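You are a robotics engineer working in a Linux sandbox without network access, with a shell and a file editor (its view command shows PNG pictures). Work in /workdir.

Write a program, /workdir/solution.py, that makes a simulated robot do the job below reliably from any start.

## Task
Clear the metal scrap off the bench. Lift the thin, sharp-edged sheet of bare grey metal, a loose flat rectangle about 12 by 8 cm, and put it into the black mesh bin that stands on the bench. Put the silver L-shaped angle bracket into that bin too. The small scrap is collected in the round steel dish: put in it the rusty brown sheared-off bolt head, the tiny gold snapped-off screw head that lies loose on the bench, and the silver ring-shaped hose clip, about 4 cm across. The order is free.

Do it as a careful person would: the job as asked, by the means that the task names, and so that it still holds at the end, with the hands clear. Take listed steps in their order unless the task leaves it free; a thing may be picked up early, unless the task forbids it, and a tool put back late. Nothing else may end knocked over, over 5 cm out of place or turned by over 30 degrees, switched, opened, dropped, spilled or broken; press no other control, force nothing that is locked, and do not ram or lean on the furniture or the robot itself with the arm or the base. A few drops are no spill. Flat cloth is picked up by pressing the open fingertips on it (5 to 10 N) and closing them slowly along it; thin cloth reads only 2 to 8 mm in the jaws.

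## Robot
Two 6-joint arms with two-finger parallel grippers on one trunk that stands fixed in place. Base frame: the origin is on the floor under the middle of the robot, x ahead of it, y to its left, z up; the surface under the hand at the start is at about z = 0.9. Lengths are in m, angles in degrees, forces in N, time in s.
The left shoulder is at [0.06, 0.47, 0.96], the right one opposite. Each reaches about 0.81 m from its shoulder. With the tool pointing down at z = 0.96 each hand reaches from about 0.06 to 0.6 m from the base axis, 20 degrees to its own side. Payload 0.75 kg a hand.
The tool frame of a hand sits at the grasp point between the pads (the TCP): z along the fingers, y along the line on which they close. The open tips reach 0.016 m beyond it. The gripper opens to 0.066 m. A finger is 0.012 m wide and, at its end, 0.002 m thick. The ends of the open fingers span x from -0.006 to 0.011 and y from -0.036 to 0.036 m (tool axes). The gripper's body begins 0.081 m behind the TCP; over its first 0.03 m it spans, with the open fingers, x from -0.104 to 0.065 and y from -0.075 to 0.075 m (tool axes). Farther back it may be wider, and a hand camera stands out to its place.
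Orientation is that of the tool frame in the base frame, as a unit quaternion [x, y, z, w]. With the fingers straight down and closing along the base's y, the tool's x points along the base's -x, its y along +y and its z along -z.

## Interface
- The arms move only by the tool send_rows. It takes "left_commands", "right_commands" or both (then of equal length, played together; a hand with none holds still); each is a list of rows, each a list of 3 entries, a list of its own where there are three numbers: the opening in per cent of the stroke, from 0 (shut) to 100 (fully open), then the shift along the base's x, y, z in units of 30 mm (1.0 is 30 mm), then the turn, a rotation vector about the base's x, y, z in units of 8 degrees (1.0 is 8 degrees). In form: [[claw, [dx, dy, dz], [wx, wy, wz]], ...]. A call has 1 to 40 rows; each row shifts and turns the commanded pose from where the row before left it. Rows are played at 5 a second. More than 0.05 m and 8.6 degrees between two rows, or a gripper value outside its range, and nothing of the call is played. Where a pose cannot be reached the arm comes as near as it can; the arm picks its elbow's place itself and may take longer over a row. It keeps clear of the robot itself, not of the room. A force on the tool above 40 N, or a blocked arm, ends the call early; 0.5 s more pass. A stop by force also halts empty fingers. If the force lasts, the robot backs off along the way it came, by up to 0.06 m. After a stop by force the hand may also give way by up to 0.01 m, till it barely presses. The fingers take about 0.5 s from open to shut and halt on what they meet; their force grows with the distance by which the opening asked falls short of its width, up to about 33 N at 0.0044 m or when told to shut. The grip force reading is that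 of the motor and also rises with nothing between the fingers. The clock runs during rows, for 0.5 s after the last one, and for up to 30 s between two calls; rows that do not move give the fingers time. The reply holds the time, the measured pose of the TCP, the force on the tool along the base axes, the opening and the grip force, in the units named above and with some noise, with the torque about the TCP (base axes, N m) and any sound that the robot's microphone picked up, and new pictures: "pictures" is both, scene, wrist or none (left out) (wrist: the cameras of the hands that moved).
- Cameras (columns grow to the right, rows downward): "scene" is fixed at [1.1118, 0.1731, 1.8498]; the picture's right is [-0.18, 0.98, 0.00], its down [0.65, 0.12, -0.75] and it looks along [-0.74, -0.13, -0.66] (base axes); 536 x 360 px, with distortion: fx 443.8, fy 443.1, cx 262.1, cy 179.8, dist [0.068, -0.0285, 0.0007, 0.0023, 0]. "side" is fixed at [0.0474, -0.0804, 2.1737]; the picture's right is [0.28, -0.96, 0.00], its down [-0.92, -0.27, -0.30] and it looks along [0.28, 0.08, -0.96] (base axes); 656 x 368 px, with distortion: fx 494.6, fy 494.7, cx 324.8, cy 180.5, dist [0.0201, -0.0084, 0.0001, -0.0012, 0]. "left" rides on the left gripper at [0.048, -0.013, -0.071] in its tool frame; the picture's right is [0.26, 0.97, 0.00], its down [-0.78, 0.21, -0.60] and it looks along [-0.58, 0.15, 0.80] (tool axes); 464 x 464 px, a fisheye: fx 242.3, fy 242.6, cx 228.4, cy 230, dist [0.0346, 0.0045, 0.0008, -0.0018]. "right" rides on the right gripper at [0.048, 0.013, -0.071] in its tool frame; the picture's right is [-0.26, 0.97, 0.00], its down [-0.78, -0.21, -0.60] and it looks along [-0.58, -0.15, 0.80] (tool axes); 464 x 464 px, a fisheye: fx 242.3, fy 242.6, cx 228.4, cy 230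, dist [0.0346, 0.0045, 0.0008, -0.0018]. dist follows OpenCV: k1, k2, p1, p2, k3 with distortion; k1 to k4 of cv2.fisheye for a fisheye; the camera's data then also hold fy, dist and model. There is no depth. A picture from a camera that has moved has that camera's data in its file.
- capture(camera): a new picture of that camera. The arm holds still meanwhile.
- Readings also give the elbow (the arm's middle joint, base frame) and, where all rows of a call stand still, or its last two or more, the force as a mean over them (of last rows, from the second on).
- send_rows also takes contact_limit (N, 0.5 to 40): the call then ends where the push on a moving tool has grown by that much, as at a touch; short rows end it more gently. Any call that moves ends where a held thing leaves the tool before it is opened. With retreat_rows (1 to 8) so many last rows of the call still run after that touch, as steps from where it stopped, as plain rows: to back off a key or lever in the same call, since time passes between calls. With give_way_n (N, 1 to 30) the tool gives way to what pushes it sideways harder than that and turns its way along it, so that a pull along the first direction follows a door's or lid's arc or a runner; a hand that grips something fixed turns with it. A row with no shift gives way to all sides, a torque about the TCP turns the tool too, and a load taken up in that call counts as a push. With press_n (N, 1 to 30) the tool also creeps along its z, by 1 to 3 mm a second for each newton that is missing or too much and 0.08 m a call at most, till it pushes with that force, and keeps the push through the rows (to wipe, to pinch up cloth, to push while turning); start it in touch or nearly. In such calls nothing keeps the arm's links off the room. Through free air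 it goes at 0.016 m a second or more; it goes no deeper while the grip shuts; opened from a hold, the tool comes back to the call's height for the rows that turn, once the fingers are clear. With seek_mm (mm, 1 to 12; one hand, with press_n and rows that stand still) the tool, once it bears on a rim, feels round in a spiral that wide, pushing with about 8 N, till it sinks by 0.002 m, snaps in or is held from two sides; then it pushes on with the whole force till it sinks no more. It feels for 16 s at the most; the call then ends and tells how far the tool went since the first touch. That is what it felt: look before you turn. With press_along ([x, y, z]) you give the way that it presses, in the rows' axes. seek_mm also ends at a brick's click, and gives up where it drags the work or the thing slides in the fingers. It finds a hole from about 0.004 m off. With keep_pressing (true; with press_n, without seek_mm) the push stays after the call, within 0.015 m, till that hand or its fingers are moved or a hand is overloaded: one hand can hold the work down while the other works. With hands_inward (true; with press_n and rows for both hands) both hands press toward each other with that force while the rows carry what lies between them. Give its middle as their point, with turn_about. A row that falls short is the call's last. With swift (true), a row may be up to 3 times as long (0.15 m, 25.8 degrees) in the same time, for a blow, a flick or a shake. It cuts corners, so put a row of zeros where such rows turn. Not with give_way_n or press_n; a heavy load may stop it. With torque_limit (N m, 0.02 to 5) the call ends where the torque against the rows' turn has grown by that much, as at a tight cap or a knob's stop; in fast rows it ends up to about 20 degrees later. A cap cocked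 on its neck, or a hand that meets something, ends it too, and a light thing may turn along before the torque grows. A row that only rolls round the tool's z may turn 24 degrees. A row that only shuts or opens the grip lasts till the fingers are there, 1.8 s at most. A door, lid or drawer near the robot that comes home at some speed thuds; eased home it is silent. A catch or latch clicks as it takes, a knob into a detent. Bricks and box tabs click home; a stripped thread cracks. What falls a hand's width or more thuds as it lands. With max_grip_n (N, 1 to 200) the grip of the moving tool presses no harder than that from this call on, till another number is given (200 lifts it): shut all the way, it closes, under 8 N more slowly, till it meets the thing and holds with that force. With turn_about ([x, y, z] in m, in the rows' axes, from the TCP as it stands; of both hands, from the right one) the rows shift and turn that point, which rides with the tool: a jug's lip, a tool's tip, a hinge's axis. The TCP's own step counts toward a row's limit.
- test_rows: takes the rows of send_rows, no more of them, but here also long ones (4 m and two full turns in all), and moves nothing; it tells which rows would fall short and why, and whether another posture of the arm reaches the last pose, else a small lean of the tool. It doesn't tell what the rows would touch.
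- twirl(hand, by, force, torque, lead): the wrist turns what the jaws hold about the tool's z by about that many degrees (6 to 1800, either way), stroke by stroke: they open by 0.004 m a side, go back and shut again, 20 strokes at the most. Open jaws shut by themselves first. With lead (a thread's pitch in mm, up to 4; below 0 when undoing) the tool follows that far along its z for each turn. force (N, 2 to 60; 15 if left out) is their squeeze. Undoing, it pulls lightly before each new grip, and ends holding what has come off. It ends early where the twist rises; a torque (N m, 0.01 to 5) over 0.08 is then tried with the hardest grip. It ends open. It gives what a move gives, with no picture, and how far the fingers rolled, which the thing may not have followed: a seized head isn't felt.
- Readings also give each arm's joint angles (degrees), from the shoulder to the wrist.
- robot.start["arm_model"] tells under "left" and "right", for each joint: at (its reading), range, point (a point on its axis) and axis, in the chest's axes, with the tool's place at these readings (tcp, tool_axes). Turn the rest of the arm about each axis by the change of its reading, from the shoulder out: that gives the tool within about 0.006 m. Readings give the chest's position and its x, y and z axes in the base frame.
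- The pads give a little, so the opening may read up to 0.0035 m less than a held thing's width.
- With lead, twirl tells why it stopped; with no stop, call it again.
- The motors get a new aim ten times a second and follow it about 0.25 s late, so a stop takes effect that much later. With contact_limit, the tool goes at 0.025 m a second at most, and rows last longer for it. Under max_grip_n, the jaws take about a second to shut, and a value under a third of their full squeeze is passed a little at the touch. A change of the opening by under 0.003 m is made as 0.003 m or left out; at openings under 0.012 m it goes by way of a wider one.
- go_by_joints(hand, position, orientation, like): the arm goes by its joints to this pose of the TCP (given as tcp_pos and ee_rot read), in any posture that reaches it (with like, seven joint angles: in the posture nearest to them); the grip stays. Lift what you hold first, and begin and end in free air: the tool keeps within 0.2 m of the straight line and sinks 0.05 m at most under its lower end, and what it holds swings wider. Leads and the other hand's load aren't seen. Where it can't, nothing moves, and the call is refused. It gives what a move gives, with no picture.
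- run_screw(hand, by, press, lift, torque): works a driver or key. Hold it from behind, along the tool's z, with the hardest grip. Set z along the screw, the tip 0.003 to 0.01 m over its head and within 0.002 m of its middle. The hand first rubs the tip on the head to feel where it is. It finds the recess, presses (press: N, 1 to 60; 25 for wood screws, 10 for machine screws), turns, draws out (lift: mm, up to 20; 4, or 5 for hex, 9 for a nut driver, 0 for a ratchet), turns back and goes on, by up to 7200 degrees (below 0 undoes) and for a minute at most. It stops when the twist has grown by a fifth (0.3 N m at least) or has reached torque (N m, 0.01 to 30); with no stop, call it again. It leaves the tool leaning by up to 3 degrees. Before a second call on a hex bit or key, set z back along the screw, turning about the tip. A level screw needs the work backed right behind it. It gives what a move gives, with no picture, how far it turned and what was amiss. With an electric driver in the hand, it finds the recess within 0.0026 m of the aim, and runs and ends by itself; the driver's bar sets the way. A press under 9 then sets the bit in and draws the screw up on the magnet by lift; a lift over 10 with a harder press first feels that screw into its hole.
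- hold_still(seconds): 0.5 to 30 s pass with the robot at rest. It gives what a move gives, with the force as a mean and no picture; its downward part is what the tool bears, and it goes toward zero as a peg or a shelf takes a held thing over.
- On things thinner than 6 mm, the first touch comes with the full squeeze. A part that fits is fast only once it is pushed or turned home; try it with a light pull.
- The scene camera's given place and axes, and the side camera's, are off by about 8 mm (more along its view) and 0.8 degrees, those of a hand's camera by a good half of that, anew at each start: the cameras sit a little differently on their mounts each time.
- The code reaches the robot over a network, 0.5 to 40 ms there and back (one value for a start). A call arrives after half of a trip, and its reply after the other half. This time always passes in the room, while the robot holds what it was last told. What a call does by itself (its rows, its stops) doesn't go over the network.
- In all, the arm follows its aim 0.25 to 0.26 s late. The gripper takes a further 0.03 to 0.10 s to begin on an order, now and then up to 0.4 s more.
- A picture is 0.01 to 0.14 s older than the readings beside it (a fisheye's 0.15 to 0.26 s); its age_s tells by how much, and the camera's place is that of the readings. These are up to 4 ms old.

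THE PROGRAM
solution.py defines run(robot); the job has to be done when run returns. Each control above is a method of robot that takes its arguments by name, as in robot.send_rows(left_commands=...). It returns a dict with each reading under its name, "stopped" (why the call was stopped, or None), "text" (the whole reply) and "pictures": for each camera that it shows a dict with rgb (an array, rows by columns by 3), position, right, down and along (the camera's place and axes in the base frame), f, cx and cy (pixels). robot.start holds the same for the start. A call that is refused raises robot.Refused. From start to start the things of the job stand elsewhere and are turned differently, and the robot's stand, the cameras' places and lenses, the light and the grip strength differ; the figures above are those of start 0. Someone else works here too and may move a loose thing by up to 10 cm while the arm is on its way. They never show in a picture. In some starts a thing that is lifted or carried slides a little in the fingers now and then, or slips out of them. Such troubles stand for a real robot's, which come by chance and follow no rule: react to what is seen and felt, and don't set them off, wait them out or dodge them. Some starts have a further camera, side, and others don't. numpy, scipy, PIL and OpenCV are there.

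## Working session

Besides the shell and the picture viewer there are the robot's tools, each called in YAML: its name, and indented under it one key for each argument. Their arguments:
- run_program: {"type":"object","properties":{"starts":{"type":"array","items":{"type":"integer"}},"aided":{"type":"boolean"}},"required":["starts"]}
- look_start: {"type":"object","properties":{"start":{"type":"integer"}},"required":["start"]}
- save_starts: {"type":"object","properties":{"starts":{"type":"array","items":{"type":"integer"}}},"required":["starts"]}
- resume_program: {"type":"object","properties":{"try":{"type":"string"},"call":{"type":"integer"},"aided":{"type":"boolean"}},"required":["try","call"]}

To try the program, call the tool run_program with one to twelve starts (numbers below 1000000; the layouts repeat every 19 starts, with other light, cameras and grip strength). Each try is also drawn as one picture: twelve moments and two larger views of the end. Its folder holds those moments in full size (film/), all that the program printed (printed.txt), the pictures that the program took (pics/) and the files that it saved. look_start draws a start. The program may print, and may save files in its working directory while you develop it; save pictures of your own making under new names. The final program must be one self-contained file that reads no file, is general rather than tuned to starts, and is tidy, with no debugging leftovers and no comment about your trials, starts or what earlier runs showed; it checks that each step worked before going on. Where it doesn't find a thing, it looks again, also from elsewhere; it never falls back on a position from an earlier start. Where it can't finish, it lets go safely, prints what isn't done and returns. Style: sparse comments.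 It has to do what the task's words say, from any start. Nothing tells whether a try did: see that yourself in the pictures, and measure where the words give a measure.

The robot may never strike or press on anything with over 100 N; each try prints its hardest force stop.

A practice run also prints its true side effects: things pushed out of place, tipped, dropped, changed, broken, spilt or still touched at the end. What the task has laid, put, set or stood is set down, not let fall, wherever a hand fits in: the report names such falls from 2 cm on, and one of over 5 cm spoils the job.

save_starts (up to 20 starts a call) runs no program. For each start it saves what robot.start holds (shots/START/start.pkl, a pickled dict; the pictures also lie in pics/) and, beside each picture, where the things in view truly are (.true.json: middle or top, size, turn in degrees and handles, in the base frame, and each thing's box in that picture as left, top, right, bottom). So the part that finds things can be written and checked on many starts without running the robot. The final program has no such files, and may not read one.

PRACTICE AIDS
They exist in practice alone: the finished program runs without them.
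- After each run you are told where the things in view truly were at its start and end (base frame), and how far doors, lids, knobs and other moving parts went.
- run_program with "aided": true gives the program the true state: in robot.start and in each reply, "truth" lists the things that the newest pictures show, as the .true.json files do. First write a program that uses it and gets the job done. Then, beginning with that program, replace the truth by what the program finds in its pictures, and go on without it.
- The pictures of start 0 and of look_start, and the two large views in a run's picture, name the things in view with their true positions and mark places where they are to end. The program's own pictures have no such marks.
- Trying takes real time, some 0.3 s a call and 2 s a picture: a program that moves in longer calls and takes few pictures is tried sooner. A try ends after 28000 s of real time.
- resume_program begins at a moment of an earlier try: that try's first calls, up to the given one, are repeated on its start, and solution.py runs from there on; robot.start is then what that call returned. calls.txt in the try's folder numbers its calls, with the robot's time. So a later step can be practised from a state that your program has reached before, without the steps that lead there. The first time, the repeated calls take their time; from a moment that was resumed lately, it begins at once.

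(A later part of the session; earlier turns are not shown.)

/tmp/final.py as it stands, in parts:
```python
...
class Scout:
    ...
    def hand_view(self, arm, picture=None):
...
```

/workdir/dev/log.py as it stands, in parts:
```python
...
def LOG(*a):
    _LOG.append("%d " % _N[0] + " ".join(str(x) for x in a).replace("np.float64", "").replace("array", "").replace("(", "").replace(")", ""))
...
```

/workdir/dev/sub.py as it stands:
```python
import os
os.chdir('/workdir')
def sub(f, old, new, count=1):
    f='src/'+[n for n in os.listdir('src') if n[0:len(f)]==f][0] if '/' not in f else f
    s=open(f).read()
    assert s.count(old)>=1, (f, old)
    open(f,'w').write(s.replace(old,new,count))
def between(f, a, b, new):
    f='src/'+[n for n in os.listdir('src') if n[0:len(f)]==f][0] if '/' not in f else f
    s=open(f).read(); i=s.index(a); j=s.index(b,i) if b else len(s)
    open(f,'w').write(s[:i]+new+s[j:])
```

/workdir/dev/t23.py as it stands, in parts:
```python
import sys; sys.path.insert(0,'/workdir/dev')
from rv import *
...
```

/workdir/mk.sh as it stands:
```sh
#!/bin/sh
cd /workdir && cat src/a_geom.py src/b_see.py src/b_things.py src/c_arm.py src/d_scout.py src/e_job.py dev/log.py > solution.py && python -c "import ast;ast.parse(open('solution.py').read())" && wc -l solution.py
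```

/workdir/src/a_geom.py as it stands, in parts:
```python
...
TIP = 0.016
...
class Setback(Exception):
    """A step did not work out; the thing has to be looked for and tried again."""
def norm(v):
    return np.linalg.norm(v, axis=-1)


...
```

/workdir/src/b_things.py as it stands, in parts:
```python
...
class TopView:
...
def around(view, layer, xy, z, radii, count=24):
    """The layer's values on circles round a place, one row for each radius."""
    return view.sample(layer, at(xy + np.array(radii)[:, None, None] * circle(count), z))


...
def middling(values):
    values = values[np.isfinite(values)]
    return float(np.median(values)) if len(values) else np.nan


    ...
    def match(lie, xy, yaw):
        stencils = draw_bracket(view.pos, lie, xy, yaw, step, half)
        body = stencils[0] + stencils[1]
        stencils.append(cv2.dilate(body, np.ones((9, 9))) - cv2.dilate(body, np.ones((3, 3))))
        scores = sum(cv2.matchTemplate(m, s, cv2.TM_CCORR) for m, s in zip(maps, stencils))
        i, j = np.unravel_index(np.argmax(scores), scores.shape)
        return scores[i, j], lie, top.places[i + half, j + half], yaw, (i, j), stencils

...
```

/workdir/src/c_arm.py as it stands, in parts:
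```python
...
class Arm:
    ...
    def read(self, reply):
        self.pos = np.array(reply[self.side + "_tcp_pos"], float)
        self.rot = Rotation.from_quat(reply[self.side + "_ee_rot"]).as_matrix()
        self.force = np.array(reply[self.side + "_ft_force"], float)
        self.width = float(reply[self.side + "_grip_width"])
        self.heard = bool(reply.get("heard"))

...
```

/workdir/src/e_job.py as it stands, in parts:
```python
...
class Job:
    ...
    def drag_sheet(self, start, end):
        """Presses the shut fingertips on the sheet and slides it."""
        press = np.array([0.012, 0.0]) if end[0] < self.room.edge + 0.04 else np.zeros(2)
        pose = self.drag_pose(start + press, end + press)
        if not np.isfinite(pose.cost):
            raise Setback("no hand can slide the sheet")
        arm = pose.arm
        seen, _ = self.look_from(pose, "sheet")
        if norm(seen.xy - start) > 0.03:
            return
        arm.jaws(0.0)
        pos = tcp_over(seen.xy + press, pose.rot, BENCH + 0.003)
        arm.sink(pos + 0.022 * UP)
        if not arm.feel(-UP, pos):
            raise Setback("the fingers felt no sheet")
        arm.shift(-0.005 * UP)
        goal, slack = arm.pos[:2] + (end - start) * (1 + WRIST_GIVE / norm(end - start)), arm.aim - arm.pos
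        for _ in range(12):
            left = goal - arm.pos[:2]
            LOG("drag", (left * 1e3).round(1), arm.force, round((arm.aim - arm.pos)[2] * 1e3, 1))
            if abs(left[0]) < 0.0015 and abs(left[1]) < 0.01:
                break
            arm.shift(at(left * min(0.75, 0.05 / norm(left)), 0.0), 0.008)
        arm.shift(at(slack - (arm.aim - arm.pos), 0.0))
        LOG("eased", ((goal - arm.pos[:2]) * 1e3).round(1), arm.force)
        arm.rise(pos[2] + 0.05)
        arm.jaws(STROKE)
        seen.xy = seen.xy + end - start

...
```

```bash
cd /workdir && grep -B22 -A42 "TEXT" runs/022_start310/log.txt | grep -v "^left\|^chest" | cut -c1-170; grep "^[0-9]" runs/022_start317/log.txt | grep -v "check bin\|^[0-9]* $\|feel\|drag\|sheet\|eased" | cut -c1-130 | head -64 | tail -54
```

```text
65 SOUND heard thud
68 pinch at right -0.18
71 steady sheet [ 0.3991, -0.3412], 0.99, -88, None
73 steady sheet [ 0.3991, -0.3411], 0.99, -88, None
73 sheet right [ 0.3991 -0.3411] 0.263 1.0 0.2536
76 steady sheet [ 0.3873, -0.3318], 1.0, 88, None
78 steady sheet [ 0.3873, -0.3322], 1.0, 88, None
80 feel 26.1 [   2.4 -946.1    7.2] [-2.4 -0.8  0. ]
81 feel 18.9 [   2.2 -938.9    5.9] [-0.2  0.2  0. ]
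82 feel 15.4 [   2.2 -935.4    7.1] [-0.8 -0.3  0. ]
83 feel 12.8 [   2.6 -932.8    6.6] [-0.1  0.1  0. ]
84 feel 9.4 [   2.2 -929.4    6.8] [-0.4 -0.5  0. ]
85 feel 6.1 [   1.9 -926.1    6.1] [0.1 0.  0. ]
86 feel 3.3 [   2.1 -923.3    5.9] [-0.1  0.   0. ]
87 feel -0.3 [   1.5 -919.7    6.1] [0.3 0.1 0. ]
88 feel -2.3 [   2.5 -917.7    6.1] [-0.1 -0.1  0. ]
89 feel -3.6 [   4.2 -916.4   15.7] [-0.5 -0.1  0. ]
90 feel -3.7 [   7.1 -916.3   21.6] [-0.6 -0.2  0. ]
92 drag [-86.4 165.5] [ 0.7  0.  20.4] -7.5
93 drag [-76.4 140. ] [  7.3 -19.2  15.2] -9.0
94 drag [-50.3  92.8] [ -3.4 -23.7  16. ] -9.4
95 drag [-27.1  48.3] [ -2.5 -24.5  14.1] -9.3
96 TEXT time_s: 156.4
right_tcp_pos: [0.3146, -0.1912, 0.9183]
right_ee_rot: [0.993, -0.073, 0.092, 0.016]
right_ft_force: [2.4, 5.3, 1.7]
right_wrist_torque: [-0.16, 0.11, 0.03]
right_grip_width: 0.0
right_grasp_force: 0.1
right_joint angles: [52.8, 6.8, 0.0, 110.3, -11.6, 59.2, -113.3]
right_elbow: [0.1169, -0.3949, 1.2509]
right joints allow a turn about the tool's z of: [280.0, -60.0]
stops so far: 1, the hardest at 40 N
stopped in row 6 right hand: the force on the tool passed its limit at 40 N the readings are from after the stop; the commanded pose is now the measured one [ 0.29716858 
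96 
96 PRINT Setback: the right arm did not get there stopped in row 6 right hand: the force on the tool passed its limit at 40 N the readings are from after the stop; the co
100 pinch at right -0.18
103 steady sheet [ 0.3093, -0.3062], 1.0, -78, None
105 steady sheet [ 0.3093, -0.3062], 1.0, -78, None
105 sheet right [ 0.3093 -0.3062] 0.2655 0.82 0.2562
108 steady sheet [ 0.3076, -0.2943], 1.0, -77, None
110 steady sheet [ 0.3076, -0.2943], 1.0, -77, None
112 feel 29.9 [   6.8 -949.9    6.3] [ 0.  -0.2  0. ]
113 feel 21.4 [   7.2 -941.4    7.3] [0.8 0.3 0. ]
114 feel 16.4 [   6.9 -936.4    5.7] [ 0.1 -0.   0. ]
115 feel 13.3 [   6.8 -933.3    6.6] [-0.1 -0.3  0. ]
116 feel 10.5 [   7.  -930.5    7.2] [0.3 0.1 0. ]
117 feel 7.6 [   7.1 -927.6    6.7] [ 0.1 -0.2  0. ]
118 feel 3.9 [   6.4 -923.9    7.5] [ 0.3 -0.1  0. ]
119 feel 1.5 [   7.  -921.5    7.5] [-0.1 -0.6  0. ]
120 feel 0.4 [   8.9 -920.4   17.2] [-0.2 -0.5  0. ]
121 feel 0.6 [  12.1 -920.6   24.2] [-1.2 -0.9  0. ]
123 drag [  8.5 131.2] [-1.   1.3 23.6] -12.0
124 drag [ 2.4 88.6] [ -6.9 -15.3  13. ] -12.4
125 drag [-0.  38.2] [ -6.9 -15.6  13. ] -12.5
25 INJECT 0 -65.0
28 PRINT Setback: the bracket slipped out of the fingers.
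32 search right [ 0.47 -0.4   1.07] {'bracket': [ 0.501, -0.339], 0.91}
32 hover bracket right 5.7 [ 0.477 -0.335  0.933] 30.0 -112.0 0
35 steady bracket None
37 steady bracket None
39 steady bracket None
41 steady bracket None
43 steady bracket None
43 PRINT Setback: the bracket is not where it was seen.
46 search right [ 0.47 -0.4   1.07] {'bracket': [ 0.502, -0.339], 0.89}
46 hover bracket right 11.5 [ 0.478 -0.336  0.933] 30.0 -112.0 0
49 steady bracket None
51 steady bracket None
53 steady bracket None
55 steady bracket None
57 steady bracket None
57 PRINT Setback: the bracket is not where it was seen.
60 search right [ 0.47 -0.4   1.07] {'bracket': [ 0.501, -0.339], 0.91}
63 search right [ 0.47 -0.4   1.07] {'bracket': [ 0.501, -0.339], 0.91}
67 search left [0.4  0.1  1.07] {'bracket': [ 0.501, -0.339], 0.91}
71 search right [ 0.32 -0.1   1.07] {'bracket': [ 0.501, -0.339], 0.91}
75 search left [0.39 0.4  1.07] {'bracket': [ 0.501, -0.339], 0.91}
79 search right [ 0.47 -0.4   1.07] {'bracket': [ 0.501, -0.339], 0.91}
83 search left [0.47 0.2  1.07] {'bracket': [0.427, 0.087], 0.43}
87 search right [ 0.39 -0.5   1.07] {'bracket': [0.427, 0.087], 0.43}
91 search left [0.47 0.5  1.07] {'bracket': [0.427, 0.087], 0.43}
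95 search right [ 0.32 -0.2   1.07] {'bracket': [0.427, 0.087], 0.43}
99 search left [0.47 0.1  1.07] {'bracket': [0.427, 0.087], 0.43}
99 hover bracket left 1.4 [0.441 0.107 0.927] 10.0 -30.0 0
102 steady bracket None
104 steady bracket None
106 steady bracket None
108 steady bracket None
110 steady bracket None
110 PRINT Setback: the bracket is not where it was seen.
110 pinch at right -0.18
209 gentle 0.0029 [1.1 0.1 0.3]
221 pinch at right -0.18
287 gentle 0.0029 [ 0.1  0.  -0.4]
296 bin [ 0.519 -0.186  1.327] [ 0.558 -0.161  1.247] 60.0 [ 0.579 -0.148]
299 release [-0.001 -0.001 -0.   ] [0.038 0.365 0.255]
300 SOUND heard thud
307 search left [0.39 0.1  1.07] {}
311 search right [ 0.39 -0.4   1.07] {'bracket': [ 0.498, -0.34 ], 0.63}
315 search left [0.39 0.4  1.07] {'bracket': [ 0.498, -0.34 ], 0.63}
319 search right [ 0.32 -0.1   1.07] {'bracket': [ 0.498, -0.34 ], 0.63}
323 search left [0.47 0.2  1.07] {'bracket': [ 0.498, -0.34 ], 0.63}
327 search right [ 0.47 -0.5   1.07] {'bracket': [ 0.499, -0.338], 0.89}
331 search left [0.47 0.5  1.07] {'bracket': [ 0.499, -0.338], 0.89}
335 search right [ 0.47 -0.4   1.07] {'bracket': [ 0.503, -0.34 ], 0.88}
339 search left [0.47 0.1  1.07] {'bracket': [ 0.503, -0.34 ], 0.88}
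343 search right [ 0.32 -0.2   1.07] {'bracket': [ 0.503, -0.34 ], 0.88}
347 search left [0.47 0.6  1.07] {'bracket': [ 0.503, -0.34 ], 0.88}
```

```bash
cd /workdir && python dev/rv.py 4 0.8 0 022_start310:73,78,103,108 022_start317:32,35,46,49; ls runs/022_start310/film | head -20; python - <<'EOF'
import re,glob,numpy as np
M=[]
for f in sorted(glob.glob('/workdir/runs/01[6-9]_*/log.txt')+glob.glob('/workdir/runs/02*/log.txt')):
    cur=[]
    for l in open(f).read().split('\n'):
        m=re.match(r'(\d+) drag \[([^\]]*)\] \[([^\]]*)\]',l)
        if m: cur.append([float(x) for x in m[3].split()])
        elif cur:
            c=np.array(cur); M.append((np.linalg.norm(c,axis=1).max().round(1),np.linalg.norm(c[:,:2],axis=1).max().round(1),c[0,2],c[1:,2].mean().round(1) if len(c)>1 else 0,f.split('/')[-2],l.split()[0])); cur=[]
print(len(M),np.percentile([m[0] for m in M],[10,50,90,100]),np.percentile([m[3] for m in M],[0,10,50,90,100]))
for m in sorted(M)[-8:]: print(*m)
EOF
```

```text
00_0s.png
01_30s.png
02_45s.png
03_77s.png
04_98s.png
05_117s.png
06_139s.png
07_179s.png
08_210s.png
09_260s.png
10_306s.png
11_347s.png
150 [19.48 23.45 26.11 28.8 ] [ 6.5   9.89 14.85 16.81 19.1 ]
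26.7 21.9 16.2 15.0 017_start131 556
26.8 18.0 20.9 19.1 019_start191 261
27.4 21.9 16.5 16.6 017_start131 1189
27.5 21.7 15.5 15.8 018_start131 318
27.6 21.0 18.5 17.5 022_start316 227
27.9 22.9 17.9 15.5 021_start308 315
28.7 23.9 17.5 15.9 018_start137 391
28.8 24.6 20.4 15.1 022_start310 96
```

View /workdir/pics/a.png

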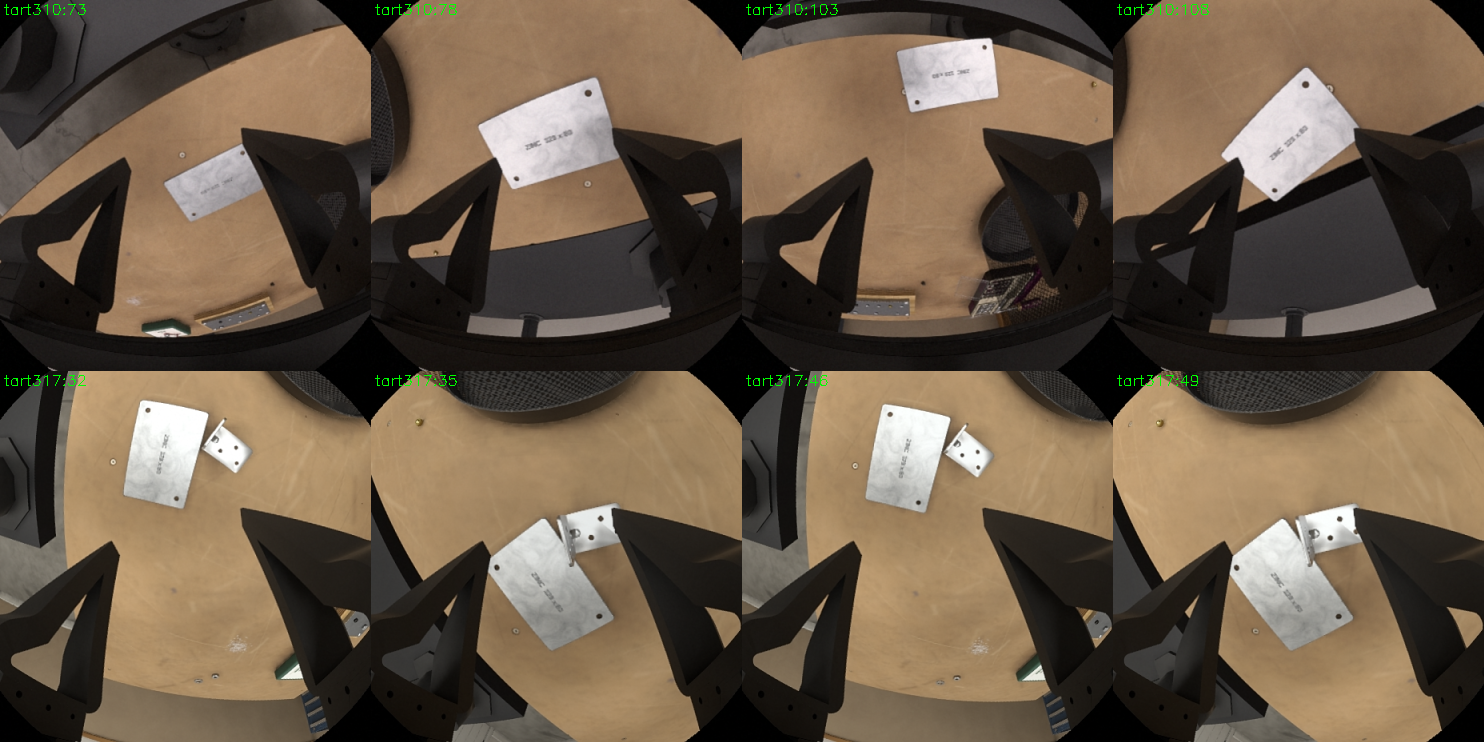

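```bash
cd /workdir && python - <<'EOF'
import sys; sys.path.insert(0,'/workdir/dev')
from sub import *
sub('e','''            raise Setback("the fingers felt no sheet")
''','''            raise Setback("the fingers felt no sheet")
        view = self.scout.hand_view(arm)
        LOG("under", np.nanmean(around(view, view.grey, arm.pos[:2], arm.pos[2] - TIP, (0.012, 0.02))).round(2), middling(around(view, view.grey, arm.pos[:2], arm.pos[2] - TIP, (0.012, 0.02))))
        if middling(around(view, view.grey, arm.pos[:2], arm.pos[2] - TIP, (0.012, 0.02))) < 0.3:
            raise Setback("the sheet is no longer under the hand")
''')
sub('e','''            if abs(left[0]) < 0.0015 and abs(left[1]) < 0.01:
                break
''','''            if abs(left[0]) < 0.0015 and abs(left[1]) < 0.01:
                break
''')
EOF
./mk.sh; cat > dev/sumry.py <<'EOF'
import sys,re,glob
for d in sorted(glob.glob('/workdir/runs/%s_*'%sys.argv[1])):
    L=open(d+'/log.txt').read().split('\n')
    ind=[l.split(None,3)[3][:5]+('-' if 'None' in l else '+') for l in L if ' in dish ' in l]
    print(d[-12:],'CRASH' if any('CRASH' in l for l in L) else '',''.join(i[0]+i[-1] for i in ind),'under',[l.split()[2] for l in L if ' under ' in l and 'PRINT' not in l],'miss',sum(' miss ' in l for l in L),'thuds',sum('SOUND' in l for l in L))
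EOF
```

```text
1681 solution.py
```

run_program:
  starts: [316,317,318,319,320,321,322,323,325,329,332,334]

```text
start 316: the program ran to its end; ended at 400 s after 327 calls; force stops 0; side effects: none; picture: runs/023_start316/film.png
truly, at the start (base frame, m): box cover plate middle [0.38, -0.42, 0.901], turned -90.0 degrees; waste paper basket middle [0.53, -0.2, 1.045], turned -90.0 degrees; angle bracket middle [0.405, -0.581, 0.925], turned -41.0 degrees; sheared bolt head middle [0.291, 0.13, 0.905], turned -148.0 degrees; steel parts dish middle [0.455, 0.194, 0.921], turned -39.0 degrees; hose clip middle [0.443, 0.02, 0.906], turned -58.0 degrees
truly, at the end (base frame, m): box cover plate middle [0.555, -0.231, 0.907], turned -143.0 degrees; waste paper basket middle [0.534, -0.2, 1.045], turned -90.0 degrees; angle bracket middle [0.575, -0.177, 0.929], turned -97.0 degrees; sheared bolt head middle [0.428, 0.215, 0.919], turned -155.0 degrees; steel parts dish middle [0.455, 0.196, 0.921], turned -40.0 degrees; snapped screw head middle [0.431, 0.17, 0.918], turned -107.0 degrees; hose clip middle [0.471, 0.2, 0.92], turned -129.0 degrees
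truly, parts that move: purple case lid turns from 0 (shut) to 191 (open) degrees: 190.6 at the start, 190.6 to 190.6 on the way, 190.6 at the end; clear bit cover turns from 0 (shut) to 200 (open) degrees: 200 at the start, 200 to 200 on the way, 200 at the end
All the scrap is cleared.

start 317: the program ran to its end; ended at 589 s after 476 calls; force stops 0; side effects: none; picture: runs/023_start317/film.png
truly, at the start (base frame, m): box cover plate middle [0.43, -0.37, 0.901], turned -90.0 degrees; waste paper basket middle [0.58, -0.15, 1.045], turned -90.0 degrees; angle bracket middle [0.509, -0.335, 0.925], turned 19.0 degrees; sheared bolt head middle [0.316, 0.213, 0.905], turned 163.0 degrees; steel parts dish middle [0.531, 0.233, 0.921], turned 26.0 degrees; snapped screw head middle [0.415, -0.118, 0.904], turned 166.0 degrees; hose clip middle [0.438, 0.09, 0.906], turned 171.0 degrees
truly, at the end (base frame, m): box cover plate middle [0.579, -0.111, 0.905], turned -163.0 degrees; waste paper basket middle [0.582, -0.149, 1.045], turned -90.0 degrees; angle bracket middle [0.494, -0.145, 0.921], turned 120.0 degrees; sheared bolt head middle [0.423, 0.226, 0.919], turned 178.0 degrees; steel parts dish middle [0.449, 0.208, 0.921], turned 30.0 degrees; snapped screw head middle [0.419, 0.187, 0.918], turned -162.0 degrees; hose clip middle [0.464, 0.213, 0.92], turned -161.0 degrees
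truly, parts that move: purple case lid turns from 0 (shut) to 191 (open) degrees: 190.6 at the start, 190.6 to 190.6 on the way, 190.6 at the end; clear bit cover turns from 0 (shut) to 200 (open) degrees: 200 at the start, 200 to 200 on the way, 200 at the end
Setback: the dish was not found standing still.
Setback: the left arm did not get there (stopped in row 3 (left hand): the held thing left the tool; the commanded pose is now the measured one).
All the scrap is cleared.

start 318: the program ran to its end; ended at 390 s after 308 calls; force stops 0; side effects: none; picture: runs/023_start318/film.png
truly, at the start (base frame, m): box cover plate middle [0.38, -0.32, 0.901], turned -90.0 degrees; waste paper basket middle [0.545, -0.125, 1.045], turned -179.0 degrees; angle bracket middle [0.446, -0.418, 0.925], turned 153.0 degrees; sheared bolt head middle [0.425, 0.326, 0.905], turned -122.0 degrees; steel parts dish middle [0.498, 0.153, 0.921], turned 77.0 degrees; snapped screw head middle [0.362, 0.005, 0.904], turned -59.0 degrees; hose clip middle [0.325, 0.103, 0.906], turned 11.0 degrees
truly, at the end (base frame, m): box cover plate middle [0.548, -0.093, 0.905], turned -150.0 degrees; waste paper basket middle [0.547, -0.124, 1.045], turned -179.0 degrees; angle bracket middle [0.566, -0.182, 0.929], turned 81.0 degrees; sheared bolt head middle [0.471, 0.171, 0.919], turned -100.0 degrees; steel parts dish middle [0.496, 0.153, 0.921], turned 77.0 degrees; snapped screw head middle [0.468, 0.129, 0.918], turned -6.0 degrees; hose clip middle [0.519, 0.145, 0.92], turned 35.0 degrees
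truly, parts that move: purple case lid turns from 0 (shut) to 191 (open) degrees: 190.6 at the start, 190.6 to 190.6 on the way, 190.6 at the end; clear bit cover turns from 0 (shut) to 200 (open) degrees: 200 at the start, 200 to 200 on the way, 200 at the end; gauge spindle turns from 0 (shut) to 122 (open) degrees: 0 at the start, 0 to 0 on the way, 0 at the end; red peak hand turns from 0 (shut) to 124 (open) degrees: 0 at the start, 0 to 0 on the way, 0 at the end
All the scrap is cleared.

start 319: the program ran to its end; ended at 405 s after 330 calls; force stops 0; side effects: none; picture: runs/023_start319/film.png
truly, at the start (base frame, m): box cover plate middle [0.38, -0.37, 0.901], turned -90.0 degrees; waste paper basket middle [0.533, -0.165, 1.045], turned 86.0 degrees; angle bracket middle [0.469, -0.482, 0.925], turned 89.0 degrees; sheared bolt head middle [0.451, 0.074, 0.905], turned 1.0 degrees; steel parts dish middle [0.477, 0.216, 0.921], turned 11.0 degrees; snapped screw head middle [0.373, 0.014, 0.904], turned -56.0 degrees; hose clip middle [0.281, -0.046, 0.906], turned 100.0 degrees
truly, at the end (base frame, m): box cover plate middle [0.55, -0.168, 0.905], turned -167.0 degrees; waste paper basket middle [0.535, -0.163, 1.045], turned 85.0 degrees; angle bracket middle [0.556, -0.236, 0.929], turned 120.0 degrees; sheared bolt head middle [0.454, 0.234, 0.919], turned -19.0 degrees; steel parts dish middle [0.477, 0.215, 0.921], turned 12.0 degrees; snapped screw head middle [0.448, 0.195, 0.918], turned -71.0 degrees; hose clip middle [0.504, 0.216, 0.92], turned 104.0 degrees
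truly, parts that move: purple case lid turns from 0 (shut) to 191 (open) degrees: 190.6 at the start, 190.6 to 190.6 on the way, 190.6 at the end; clear bit cover turns from 0 (shut) to 200 (open) degrees: 200 at the start, 200 to 200 on the way, 200 at the end; gauge spindle turns from 0 (shut) to 122 (open) degrees: 0 at the start, 0 to 0 on the way, 0 at the end; red peak hand turns from 0 (shut) to 124 (open) degrees: 0 at the start, 0 to 0 on the way, 0 at the end
All the scrap is cleared.

start 320: the program ran to its end; ended at 438 s after 338 calls; force stops 0; side effects: none; picture: runs/023_start320/film.png
truly, at the start (base frame, m): box cover plate middle [0.43, -0.42, 0.901], turned -90.0 degrees; waste paper basket middle [0.606, -0.248, 1.045], turned 0.0 degrees; angle bracket middle [0.438, -0.559, 0.925], turned 104.0 degrees; sheared bolt head middle [0.408, 0.26, 0.905], turned -40.0 degrees; steel parts dish middle [0.536, 0.184, 0.921], turned -82.0 degrees; snapped screw head middle [0.372, -0.049, 0.904], turned 111.0 degrees; hose clip middle [0.443, 0.015, 0.906], turned -10.0 degrees
truly, at the end (base frame, m): box cover plate middle [0.594, -0.263, 0.907], turned 168.0 degrees; waste paper basket middle [0.608, -0.247, 1.045], turned 0.0 degrees; angle bracket middle [0.56, -0.283, 0.929], turned 16.0 degrees; sheared bolt head middle [0.511, 0.206, 0.919], turned -30.0 degrees; steel parts dish middle [0.536, 0.184, 0.921], turned -82.0 degrees; snapped screw head middle [0.51, 0.166, 0.918], turned 120.0 degrees; hose clip middle [0.559, 0.178, 0.92], turned 35.0 degrees
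truly, parts that move: purple case lid turns from 0 (shut) to 191 (open) degrees: 190.6 at the start, 190.6 to 190.6 on the way, 190.6 at the end; clear bit cover turns from 0 (shut) to 200 (open) degrees: 200 at the start, 200 to 200 on the way, 200 at the end
All the scrap is cleared.

start 321: the program ran to its end; ended at 583 s after 418 calls; force stops 0; side effects: none; picture: runs/023_start321/film.png
truly, at the start (base frame, m): box cover plate middle [0.43, -0.17, 0.901], turned -90.0 degrees; waste paper basket middle [0.566, 0.1, 1.045], turned 89.0 degrees; angle bracket middle [0.523, -0.325, 0.925], turned 54.0 degrees; sheared bolt head middle [0.511, 0.445, 0.905], turned 27.0 degrees; steel parts dish middle [0.541, 0.333, 0.921], turned 83.0 degrees; snapped screw head middle [0.375, 0.129, 0.904], turned 90.0 degrees; hose clip middle [0.337, 0.217, 0.906], turned 60.0 degrees
truly, at the end (base frame, m): box cover plate middle [0.534, 0.077, 0.905], turned -137.0 degrees; waste paper basket middle [0.56, 0.099, 1.045], turned 88.0 degrees; angle bracket middle [0.593, 0.152, 0.929], turned 152.0 degrees; sheared bolt head middle [0.513, 0.35, 0.919], turned -1.0 degrees; steel parts dish middle [0.54, 0.333, 0.921], turned 83.0 degrees; hose clip middle [0.56, 0.337, 0.92], turned 141.0 degrees
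truly, parts that move: clear bit cover turns from 0 (shut) to 200 (open) degrees: 200 at the start, 200 to 200 on the way, 200 at the end; purple case lid turns from 0 (shut) to 191 (open) degrees: 190.6 at the start, 190.6 to 190.6 on the way, 190.6 at the end; gauge spindle turns from 0 (shut) to 122 (open) degrees: 0 at the start, 0 to 0 on the way, 0 at the end; red peak hand turns from 0 (shut) to 124 (open) degrees: 0 at the start, 0 to 0 on the way, 0 at the end
Setback: the left arm did not get there (stopped in row 31 (left hand): the held thing left the tool; the commanded pose is now the measured one).
All the scrap is cleared.

start 322: the program ran to its end; ended at 592 s after 408 calls; force stops 0; side effects: none; picture: runs/023_start322/film.png
truly, at the start (base frame, m): box cover plate middle [0.38, -0.12, 0.901], turned -90.0 degrees; waste paper basket middle [0.53, 0.1, 1.045], turned -90.0 degrees; angle bracket middle [0.459, -0.278, 0.925], turned 56.0 degrees; sheared bolt head middle [0.255, 0.357, 0.905], turned -8.0 degrees; steel parts dish middle [0.5, 0.37, 0.921], turned -90.0 degrees; snapped screw head middle [0.257, 0.148, 0.904], turned 48.0 degrees; hose clip middle [0.38, 0.365, 0.906], turned -136.0 degrees; ten millimetre washer middle [0.57, -0.615, 0.901], turned -65.0 degrees; ten millimetre nut middle [0.6, -0.565, 0.904], turned -90.0 degrees
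truly, at the end (base frame, m): box cover plate middle [0.54, 0.116, 0.905], turned 75.0 degrees; waste paper basket middle [0.53, 0.101, 1.045], turned -90.0 degrees; angle bracket middle [0.489, 0.186, 0.921], turned 71.0 degrees; sheared bolt head middle [0.473, 0.394, 0.919], turned 0.0 degrees; steel parts dish middle [0.5, 0.372, 0.921], turned -91.0 degrees; hose clip middle [0.514, 0.377, 0.92], turned -124.0 degrees; ten millimetre washer middle [0.57, -0.615, 0.901], turned -65.0 degrees; ten millimetre nut middle [0.6, -0.565, 0.904], turned -90.0 degrees
truly, parts that move: gauge spindle turns from 0 (shut) to 122 (open) degrees: 0 at the start, 0 to 0 on the way, 0 at the end; red peak hand turns from 0 (shut) to 124 (open) degrees: 0 at the start, 0 to 0 on the way, 0 at the end; clear bit cover turns from 0 (shut) to 200 (open) degrees: 200 at the start, 200 to 200 on the way, 200 at the end; purple case lid turns from 0 (shut) to 191 (open) degrees: 190.6 at the start, 190.6 to 190.6 on the way, 190.6 at the end
Setback: the screw is no longer under the hand.
All the scrap is cleared.

start 323: the program ran to its end; ended at 425 s after 326 calls; force stops 0; side effects: none; picture: runs/023_start323/film.png
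truly, at the start (base frame, m): box cover plate middle [0.38, -0.42, 0.901], turned -90.0 degrees; waste paper basket middle [0.517, -0.136, 1.045], turned 179.0 degrees; angle bracket middle [0.465, -0.41, 0.925], turned -13.0 degrees; sheared bolt head middle [0.343, 0.09, 0.905], turned -147.0 degrees; steel parts dish middle [0.484, 0.115, 0.921], turned 11.0 degrees; snapped screw head middle [0.26, -0.064, 0.904], turned 51.0 degrees; hose clip middle [0.283, 0.036, 0.906], turned 137.0 degrees
truly, at the end (base frame, m): box cover plate middle [0.512, -0.166, 0.905], turned 134.0 degrees; waste paper basket middle [0.517, -0.137, 1.045], turned 180.0 degrees; angle bracket middle [0.577, -0.116, 0.906], turned -127.0 degrees; sheared bolt head middle [0.454, 0.129, 0.919], turned -145.0 degrees; steel parts dish middle [0.484, 0.114, 0.921], turned 12.0 degrees; snapped screw head middle [0.457, 0.082, 0.918], turned 118.0 degrees; hose clip middle [0.511, 0.11, 0.92], turned 81.0 degrees
truly, parts that move: purple case lid turns from 0 (shut) to 191 (open) degrees: 190.6 at the start, 190.6 to 190.6 on the way, 190.6 at the end; clear bit cover turns from 0 (shut) to 200 (open) degrees: 200 at the start, 200 to 200 on the way, 200 at the end
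All the scrap is cleared.

start 325: the program ran to its end; ended at 416 s after 318 calls; force stops 0; side effects: none; picture: runs/023_start325/film.png
truly, at the start (base frame, m): box cover plate middle [0.38, -0.32, 0.901], turned -90.0 degrees; waste paper basket middle [0.53, -0.1, 1.045], turned -90.0 degrees; angle bracket middle [0.498, -0.466, 0.925], turned 122.0 degrees; sheared bolt head middle [0.334, 0.2, 0.905], turned -80.0 degrees; steel parts dish middle [0.487, 0.232, 0.921], turned 95.0 degrees; snapped screw head middle [0.322, -0.012, 0.904], turned -75.0 degrees; hose clip middle [0.309, 0.101, 0.906], turned 27.0 degrees
truly, at the end (base frame, m): box cover plate middle [0.543, -0.116, 0.907], turned 179.0 degrees; waste paper basket middle [0.532, -0.1, 1.045], turned -90.0 degrees; angle bracket middle [0.508, -0.171, 0.929], turned 129.0 degrees; sheared bolt head middle [0.457, 0.251, 0.919], turned -77.0 degrees; steel parts dish middle [0.486, 0.232, 0.921], turned 95.0 degrees; snapped screw head middle [0.46, 0.209, 0.918], turned 26.0 degrees; hose clip middle [0.505, 0.228, 0.92], turned 29.0 degrees
truly, parts that move: clear bit cover turns from 0 (shut) to 200 (open) degrees: 200 at the start, 200 to 200 on the way, 200 at the end; purple case lid turns from 0 (shut) to 191 (open) degrees: 190.6 at the start, 190.6 to 190.6 on the way, 190.6 at the end; gauge spindle turns from 0 (shut) to 122 (open) degrees: 0 at the start, 0 to 0 on the way, 0 at the end; red peak hand turns from 0 (shut) to 124 (open) degrees: 0 at the start, 0 to 0 on the way, 0 at the end
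All the scrap is cleared.

start 329: the program ran to its end; ended at 509 s after 393 calls; force stops 0; side effects: none; picture: runs/023_start329/film.png
truly, at the start (base frame, m): box cover plate middle [0.38, -0.32, 0.901], turned -90.0 degrees; waste paper basket middle [0.53, -0.1, 1.045], turned -90.0 degrees; angle bracket middle [0.451, -0.339, 0.925], turned -162.0 degrees; sheared bolt head middle [0.382, 0.31, 0.905], turned 115.0 degrees; steel parts dish middle [0.499, 0.243, 0.921], turned -166.0 degrees; snapped screw head middle [0.261, -0.039, 0.904], turned 114.0 degrees; hose clip middle [0.37, 0.224, 0.906], turned -1.0 degrees
truly, at the end (base frame, m): box cover plate middle [0.551, -0.099, 0.905], turned 130.0 degrees; waste paper basket middle [0.53, -0.103, 1.045], turned -90.0 degrees; angle bracket middle [0.54, -0.189, 0.921], turned -46.0 degrees; sheared bolt head middle [0.449, 0.17, 0.919], turned 101.0 degrees; steel parts dish middle [0.474, 0.151, 0.921], turned -167.0 degrees; snapped screw head middle [0.452, 0.129, 0.918], turned -81.0 degrees; hose clip middle [0.505, 0.152, 0.92], turned 44.0 degrees
truly, parts that move: gauge spindle turns from 0 (shut) to 122 (open) degrees: 0 at the start, 0 to 0 on the way, 0 at the end; red peak hand turns from 0 (shut) to 124 (open) degrees: 0 at the start, 0 to 0 on the way, 0 at the end; purple case lid turns from 0 (shut) to 191 (open) degrees: 190.6 at the start, 190.6 to 190.6 on the way, 190.6 at the end; clear bit cover turns from 0 (shut) to 200 (open) degrees: 200 at the start, 200 to 200 on the way, 200 at the end
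All the scrap is cleared.

start 332: the program ran to its end; ended at 579 s after 409 calls; force stops 0; side effects: none; picture: runs/023_start332/film.png
truly, at the start (base frame, m): box cover plate middle [0.38, -0.42, 0.901], turned -90.0 degrees; waste paper basket middle [0.532, -0.16, 1.045], turned 82.0 degrees; angle bracket middle [0.406, -0.555, 0.925], turned 7.0 degrees; sheared bolt head middle [0.289, 0.234, 0.905], turned 71.0 degrees; steel parts dish middle [0.475, 0.134, 0.921], turned 87.0 degrees; snapped screw head middle [0.29, -0.191, 0.904], turned -30.0 degrees; hose clip middle [0.342, 0.077, 0.906], turned 50.0 degrees
truly, at the end (base frame, m): box cover plate middle [0.545, -0.145, 0.905], turned -129.0 degrees; waste paper basket middle [0.533, -0.159, 1.045], turned 83.0 degrees; angle bracket middle [0.489, -0.077, 0.921], turned 161.0 degrees; sheared bolt head middle [0.448, 0.152, 0.919], turned 83.0 degrees; steel parts dish middle [0.474, 0.133, 0.921], turned 89.0 degrees; snapped screw head middle [0.444, 0.113, 0.918], turned -39.0 degrees; hose clip middle [0.5, 0.128, 0.92], turned 57.0 degrees
truly, parts that move: purple case lid turns from 0 (shut) to 191 (open) degrees: 190.6 at the start, 190.6 to 190.6 on the way, 190.6 at the end; clear bit cover turns from 0 (shut) to 200 (open) degrees: 200 at the start, 200 to 200 on the way, 200 at the end
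All the scrap is cleared.

start 334: the program ran to its end; ended at 499 s after 386 calls; force stops 0; side effects: none; picture: runs/023_start334/film.png
truly, at the start (base frame, m): box cover plate middle [0.38, -0.12, 0.901], turned -90.0 degrees; waste paper basket middle [0.511, 0.131, 1.045], turned -80.0 degrees; angle bracket middle [0.473, -0.271, 0.925], turned 48.0 degrees; sheared bolt head middle [0.304, 0.375, 0.905], turned -46.0 degrees; steel parts dish middle [0.498, 0.458, 0.921], turned 103.0 degrees; snapped screw head middle [0.34, 0.358, 0.904], turned -8.0 degrees; hose clip middle [0.271, 0.23, 0.906], turned 110.0 degrees; ten millimetre washer middle [0.57, -0.615, 0.901], turned -65.0 degrees; ten millimetre nut middle [0.6, -0.565, 0.904], turned -90.0 degrees
truly, at the end (base frame, m): box cover plate middle [0.489, 0.122, 0.905], turned -78.0 degrees; waste paper basket middle [0.51, 0.13, 1.045], turned -80.0 degrees; angle bracket middle [0.574, 0.074, 0.921], turned -13.0 degrees; sheared bolt head middle [0.471, 0.476, 0.919], turned -38.0 degrees; steel parts dish middle [0.498, 0.456, 0.921], turned 103.0 degrees; hose clip middle [0.523, 0.457, 0.92], turned 126.0 degrees; ten millimetre washer middle [0.57, -0.615, 0.901], turned -65.0 degrees; ten millimetre nut middle [0.6, -0.565, 0.904], turned -90.0 degrees
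truly, parts that move: purple case lid turns from 0 (shut) to 191 (open) degrees: 190.6 at the start, 190.6 to 190.6 on the way, 190.6 at the end; gauge spindle turns from 0 (shut) to 122 (open) degrees: 0 at the start, 0 to 0 on the way, 0 at the end; red peak hand turns from 0 (shut) to 124 (open) degrees: 0 at the start, 0 to 0 on the way, 0 at the end; clear bit cover turns from 0 (shut) to 200 (open) degrees: 200 at the start, 200 to 200 on the way, 200 at the end
Setback: the clip is no longer under the hand.
Setback: the clip is not where it was seen.
All the scrap is cleared.
```

```bash
cd /workdir && python dev/sumry.py 023; grep "^[0-9]" runs/023_start317/log.txt | grep -v "check bin\|^[0-9]* $\|feel\|drag\|wood" | awk '$1>=30 && $1<=190' | cut -c1-120; echo; grep "^[0-9]" runs/023_start321/log.txt | grep -v "check bin\|^[0-9]* $\|feel\|drag\|wood" | grep -B7 -A16 "PRINT Set" | cut -c1-120
```

```text
023_start316  c-c+b+s+ under ['1.0', '1.0'] miss 3 thuds 2
023_start317  c+b+s+ under ['1.0', '1.0'] miss 6 thuds 2
023_start318  c+b+s+ under ['1.0', '1.0'] miss 3 thuds 2
023_start319  c+b+s+ under ['1.0', '1.0'] miss 3 thuds 2
023_start320  c-c+b+s+ under ['1.0', '1.0'] miss 3 thuds 2
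023_start321  c+b+s-s+ under ['1.0', '1.0'] miss 4 thuds 3
023_start322  c+b+s+ under ['1.0', '1.0'] miss 3 thuds 2
023_start323  c+b+s+ under ['1.0', '1.0'] miss 3 thuds 2
023_start325  c+b+s+ under ['1.0', '1.0'] miss 3 thuds 2
023_start329  c+b+s+ under ['1.0', '1.0', '1.0'] miss 3 thuds 2
023_start332  c+b+s+ under ['1.0', '1.0'] miss 4 thuds 2
023_start334  c-c-c+b+s+ under ['1.0', '1.0'] miss 3 thuds 2
33 aim clip [0.4352 0.0842 0.9176] [0.436 , 0.0871], 0.69, 80
33 miss [ 2.   0.1 -0. ]
34 gentle 0.0412 [ 10.7 -12.4  14.6]
35 grip clip 0.0407 [-10.9  11.1   2.5]
40 dish [0.538 0.227 0.975] None
44 dish [0.538 0.227 0.975] None
48 dish [0.538 0.227 0.976] None
52 dish [0.538 0.228 0.976] None
56 dish [0.538 0.228 0.976] None
60 dish [0.537 0.228 0.977] None
61 PRINT Setback: the dish was not found standing still.
82 search left [0.4  0.1  1.07] {'clip': [0.427, 0.084], 0.75}
82 hover clip left 1.3 [0.427 0.084 0.916] 0.0 -105.0 0
85 steady clip [0.4298, 0.0845], 0.73, 80, None
87 steady clip [0.4296, 0.0846], 0.72, 80, None
92 aim clip [0.4269 0.0827 0.9591] [0.4308, 0.0856], 0.75, 80
95 aim clip [0.4302 0.0843 0.9402] [0.4314, 0.0865], 0.73, 80
107 aim clip [0.4319 0.0858 0.9178] [0.4327, 0.0887], 0.67, 80
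107 miss [ 2. -0. -0.]
108 gentle 0.0414 [-8.4  7.8  4.3]
109 grip clip 0.0409 [-8.6  7.8  5.6]
114 dish [0.457 0.205 0.978] [0.447, 0.21 ], 0.97
117 dish [0.463 0.208 0.985] [0.446, 0.209], 0.98
136 in dish clip [ 0.016, -0.001], 0.49
136 hover bolt left 5.5 [0.31  0.206 0.916] 0.0 -0.0 0
139 steady bolt [0.3097, 0.2111], 0.8, 0, None
141 steady bolt [0.3096, 0.2109], 0.82, 0, None
146 aim bolt [0.3083 0.21   0.9575] [0.3115, 0.2125], 0.77, 0
149 aim bolt [0.3126 0.2131 0.9454] [0.3118, 0.2129], 0.82, 0
161 aim bolt [0.3133 0.2127 0.9173] [0.3122, 0.2136], 0.77, 0
161 miss [ 0.1  0.9 -0. ]
162 gentle 0.0122 [-4.3  1.4  4.6]
163 grip bolt 0.0118 [-2.4  2.2  5.2]
168 dish [0.42  0.23  0.994] [0.443, 0.21 ], 0.96
186 in dish bolt [-0.023,  0.014], 0.81
186 hover screw left 14.6 [ 0.41  -0.123  0.917] 40.0 135.0 0
189 steady screw [ 0.4108, -0.1159], 1.0, 0, None

144 aim screw [0.369  0.1406 0.9387] [0.3732, 0.1406], 0.6, 0
157 aim screw [0.3691 0.1395 0.9133] [0.3752, 0.1401], 0.56, 0
157 miss [1.9 1.  1. ]
158 gentle 0.0089 [-0.6  2.5  8.7]
159 grip screw 0.0089 [-1.4  2.   8.5]
162 SOUND heard thud
162 TEXT time_s: 216.6
162 PRINT Setback: the left arm did not get there stopped in row 31 left hand: the held thing left the tool; the command
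166 search left [0.32 0.2  1.07] {'screw': [0.41 , 0.198], 0.58}
169 search left [0.39 0.3  1.07] {'screw': [0.416, 0.187], 1.0}
169 hover screw left 9.8 [0.411 0.19  0.917] 40.0 158.0 0
172 steady screw [0.4215, 0.2023], 0.84, 0, None
174 steady screw [0.4208, 0.2023], 0.96, 0, None
179 aim screw [0.4123 0.2056 0.9679] [0.4236, 0.2033], 0.51, 0
182 aim screw [0.4163 0.2064 0.9377] [0.4264, 0.2042], 0.49, 0
196 aim screw [0.4214 0.2075 0.9114] None
196 miss [-0.2  1.1 -0.1]
197 gentle 0.0085 [ 2.  -1.3  5.1]
198 grip screw 0.0085 [ 3.  -2.1  4.4]
204 dish [0.506 0.314 0.998] [0.536, 0.332], 0.88
221 in dish screw None
224 in dish screw [-0.026, -0.028], 0.73
224 hover bracket right 1.0 [ 0.509 -0.34   0.932] 0.0 -45.0 0
228 steady bracket [ 0.5263, -0.3234], 0.9, 46, 'flat'
```

```bash
cd /workdir && python dev/rv.py 4 0.8 0 023_start317:33,40,41,82,114 023_start321:157,166,224; grep -A12 "PRINT Setback: the left" runs/023_start317/log.txt | cut -c1-120; grep -B12 "TEXT" runs/023_start317/log.txt | cut -c1-120; grep -A26 TEXT runs/023_start321/log.txt | grep "^left_tcp\|^left_ee\|stopped"
```

```text
212 PRINT Setback: the left arm did not get there stopped in row 3 left hand: the held thing left the tool; the commande
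215 hover screw left 15.8 [ 0.409 -0.109  0.917] 40.0 150.0 0
218 steady screw [ 0.4241, -0.1264], 0.97, 0, None
220 steady screw [ 0.4241, -0.1266], 0.99, 0, None
221 check bin [ 0.591, -0.139], 0.8 {'bin': [ 0.59137563, -0.13887051], 'dish': [0.46 , 0.218]} [ 0.577 -0.147]
221 hover screw right 11.9 [ 0.418 -0.126  0.917] 40.0 172.0 0
225 steady screw [ 0.4241, -0.1303], 0.99, 0, None
227 steady screw [ 0.4243, -0.1305], 1.0, 0, None
228 check bin [ 0.59 , -0.139], 0.8 {'bin': [ 0.59137563, -0.13887051], 'dish': [0.46 , 0.218]} [ 0.577 -0.147]
232 aim screw [ 0.4145 -0.1295  0.9615] [ 0.4244, -0.1304], 0.82, 0
235 aim screw [ 0.4185 -0.1303  0.9394] [ 0.4249, -0.1317], 0.81, 0
235 feel 22.6 [   0.4 -939.4    6.4] [ 0.4 -0.6  0. ]
236 feel 18.3 [   1.4 -935.1    6.7] [-0.6 -1.1  0. ]
199 feel 11.9 [ -33.1 -928.7   -3.9] [3.7 2.1 0. ]
200 feel 12.3 [ -29.7 -929.1    2.1] [0.5 1.9 0. ]
201 feel 4.6 [ -34.4 -921.4    1.1] [ 1.4 -0.1  0. ]
202 feel 5.5 [ -30.5 -922.3    1.1] [-0.3  0.   0. ]
203 feel 1.7 [ -31.3 -918.5    0.4] [-0.  -0.2  0. ]
204 feel 0.2 [ -29.8 -917.     1.1] [-0.3 -0.6  0. ]
205 feel -2.1 [ -29.1 -914.7    1.5] [-0.2 -0.8  0. ]
206 feel -1.9 [ -25.9 -914.9   -0.2] [-0.4 -0.4  0. ]
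207 feel -2.6 [ -23.6 -914.2    4.7] [-0.7  0.   0. ]
210 aim screw [ 0.4098 -0.1074  0.9164] [ 0.4144, -0.1122], 0.7, 0
210 miss [0.4 1.1 0.3]
211 gentle 0.003 [ 1.4 -0.7 -0.1]
212 TEXT time_s: 241.5
left_tcp_pos: [0.4024, 0.2173, 1.2791]
left_ee_rot: [0.515, 0.735, -0.014, 0.441]
stopped in row 31 left hand: the held thing left the tool; the commanded pose is now the measured one [0.44399429 0.28461781 1.2379478 ] [0.4024 0.2173 1.2791]
162 PRINT Setback: the left arm did not get there stopped in row 31 left hand: the held thing left the tool; the commanded pose is now the measured one.
```

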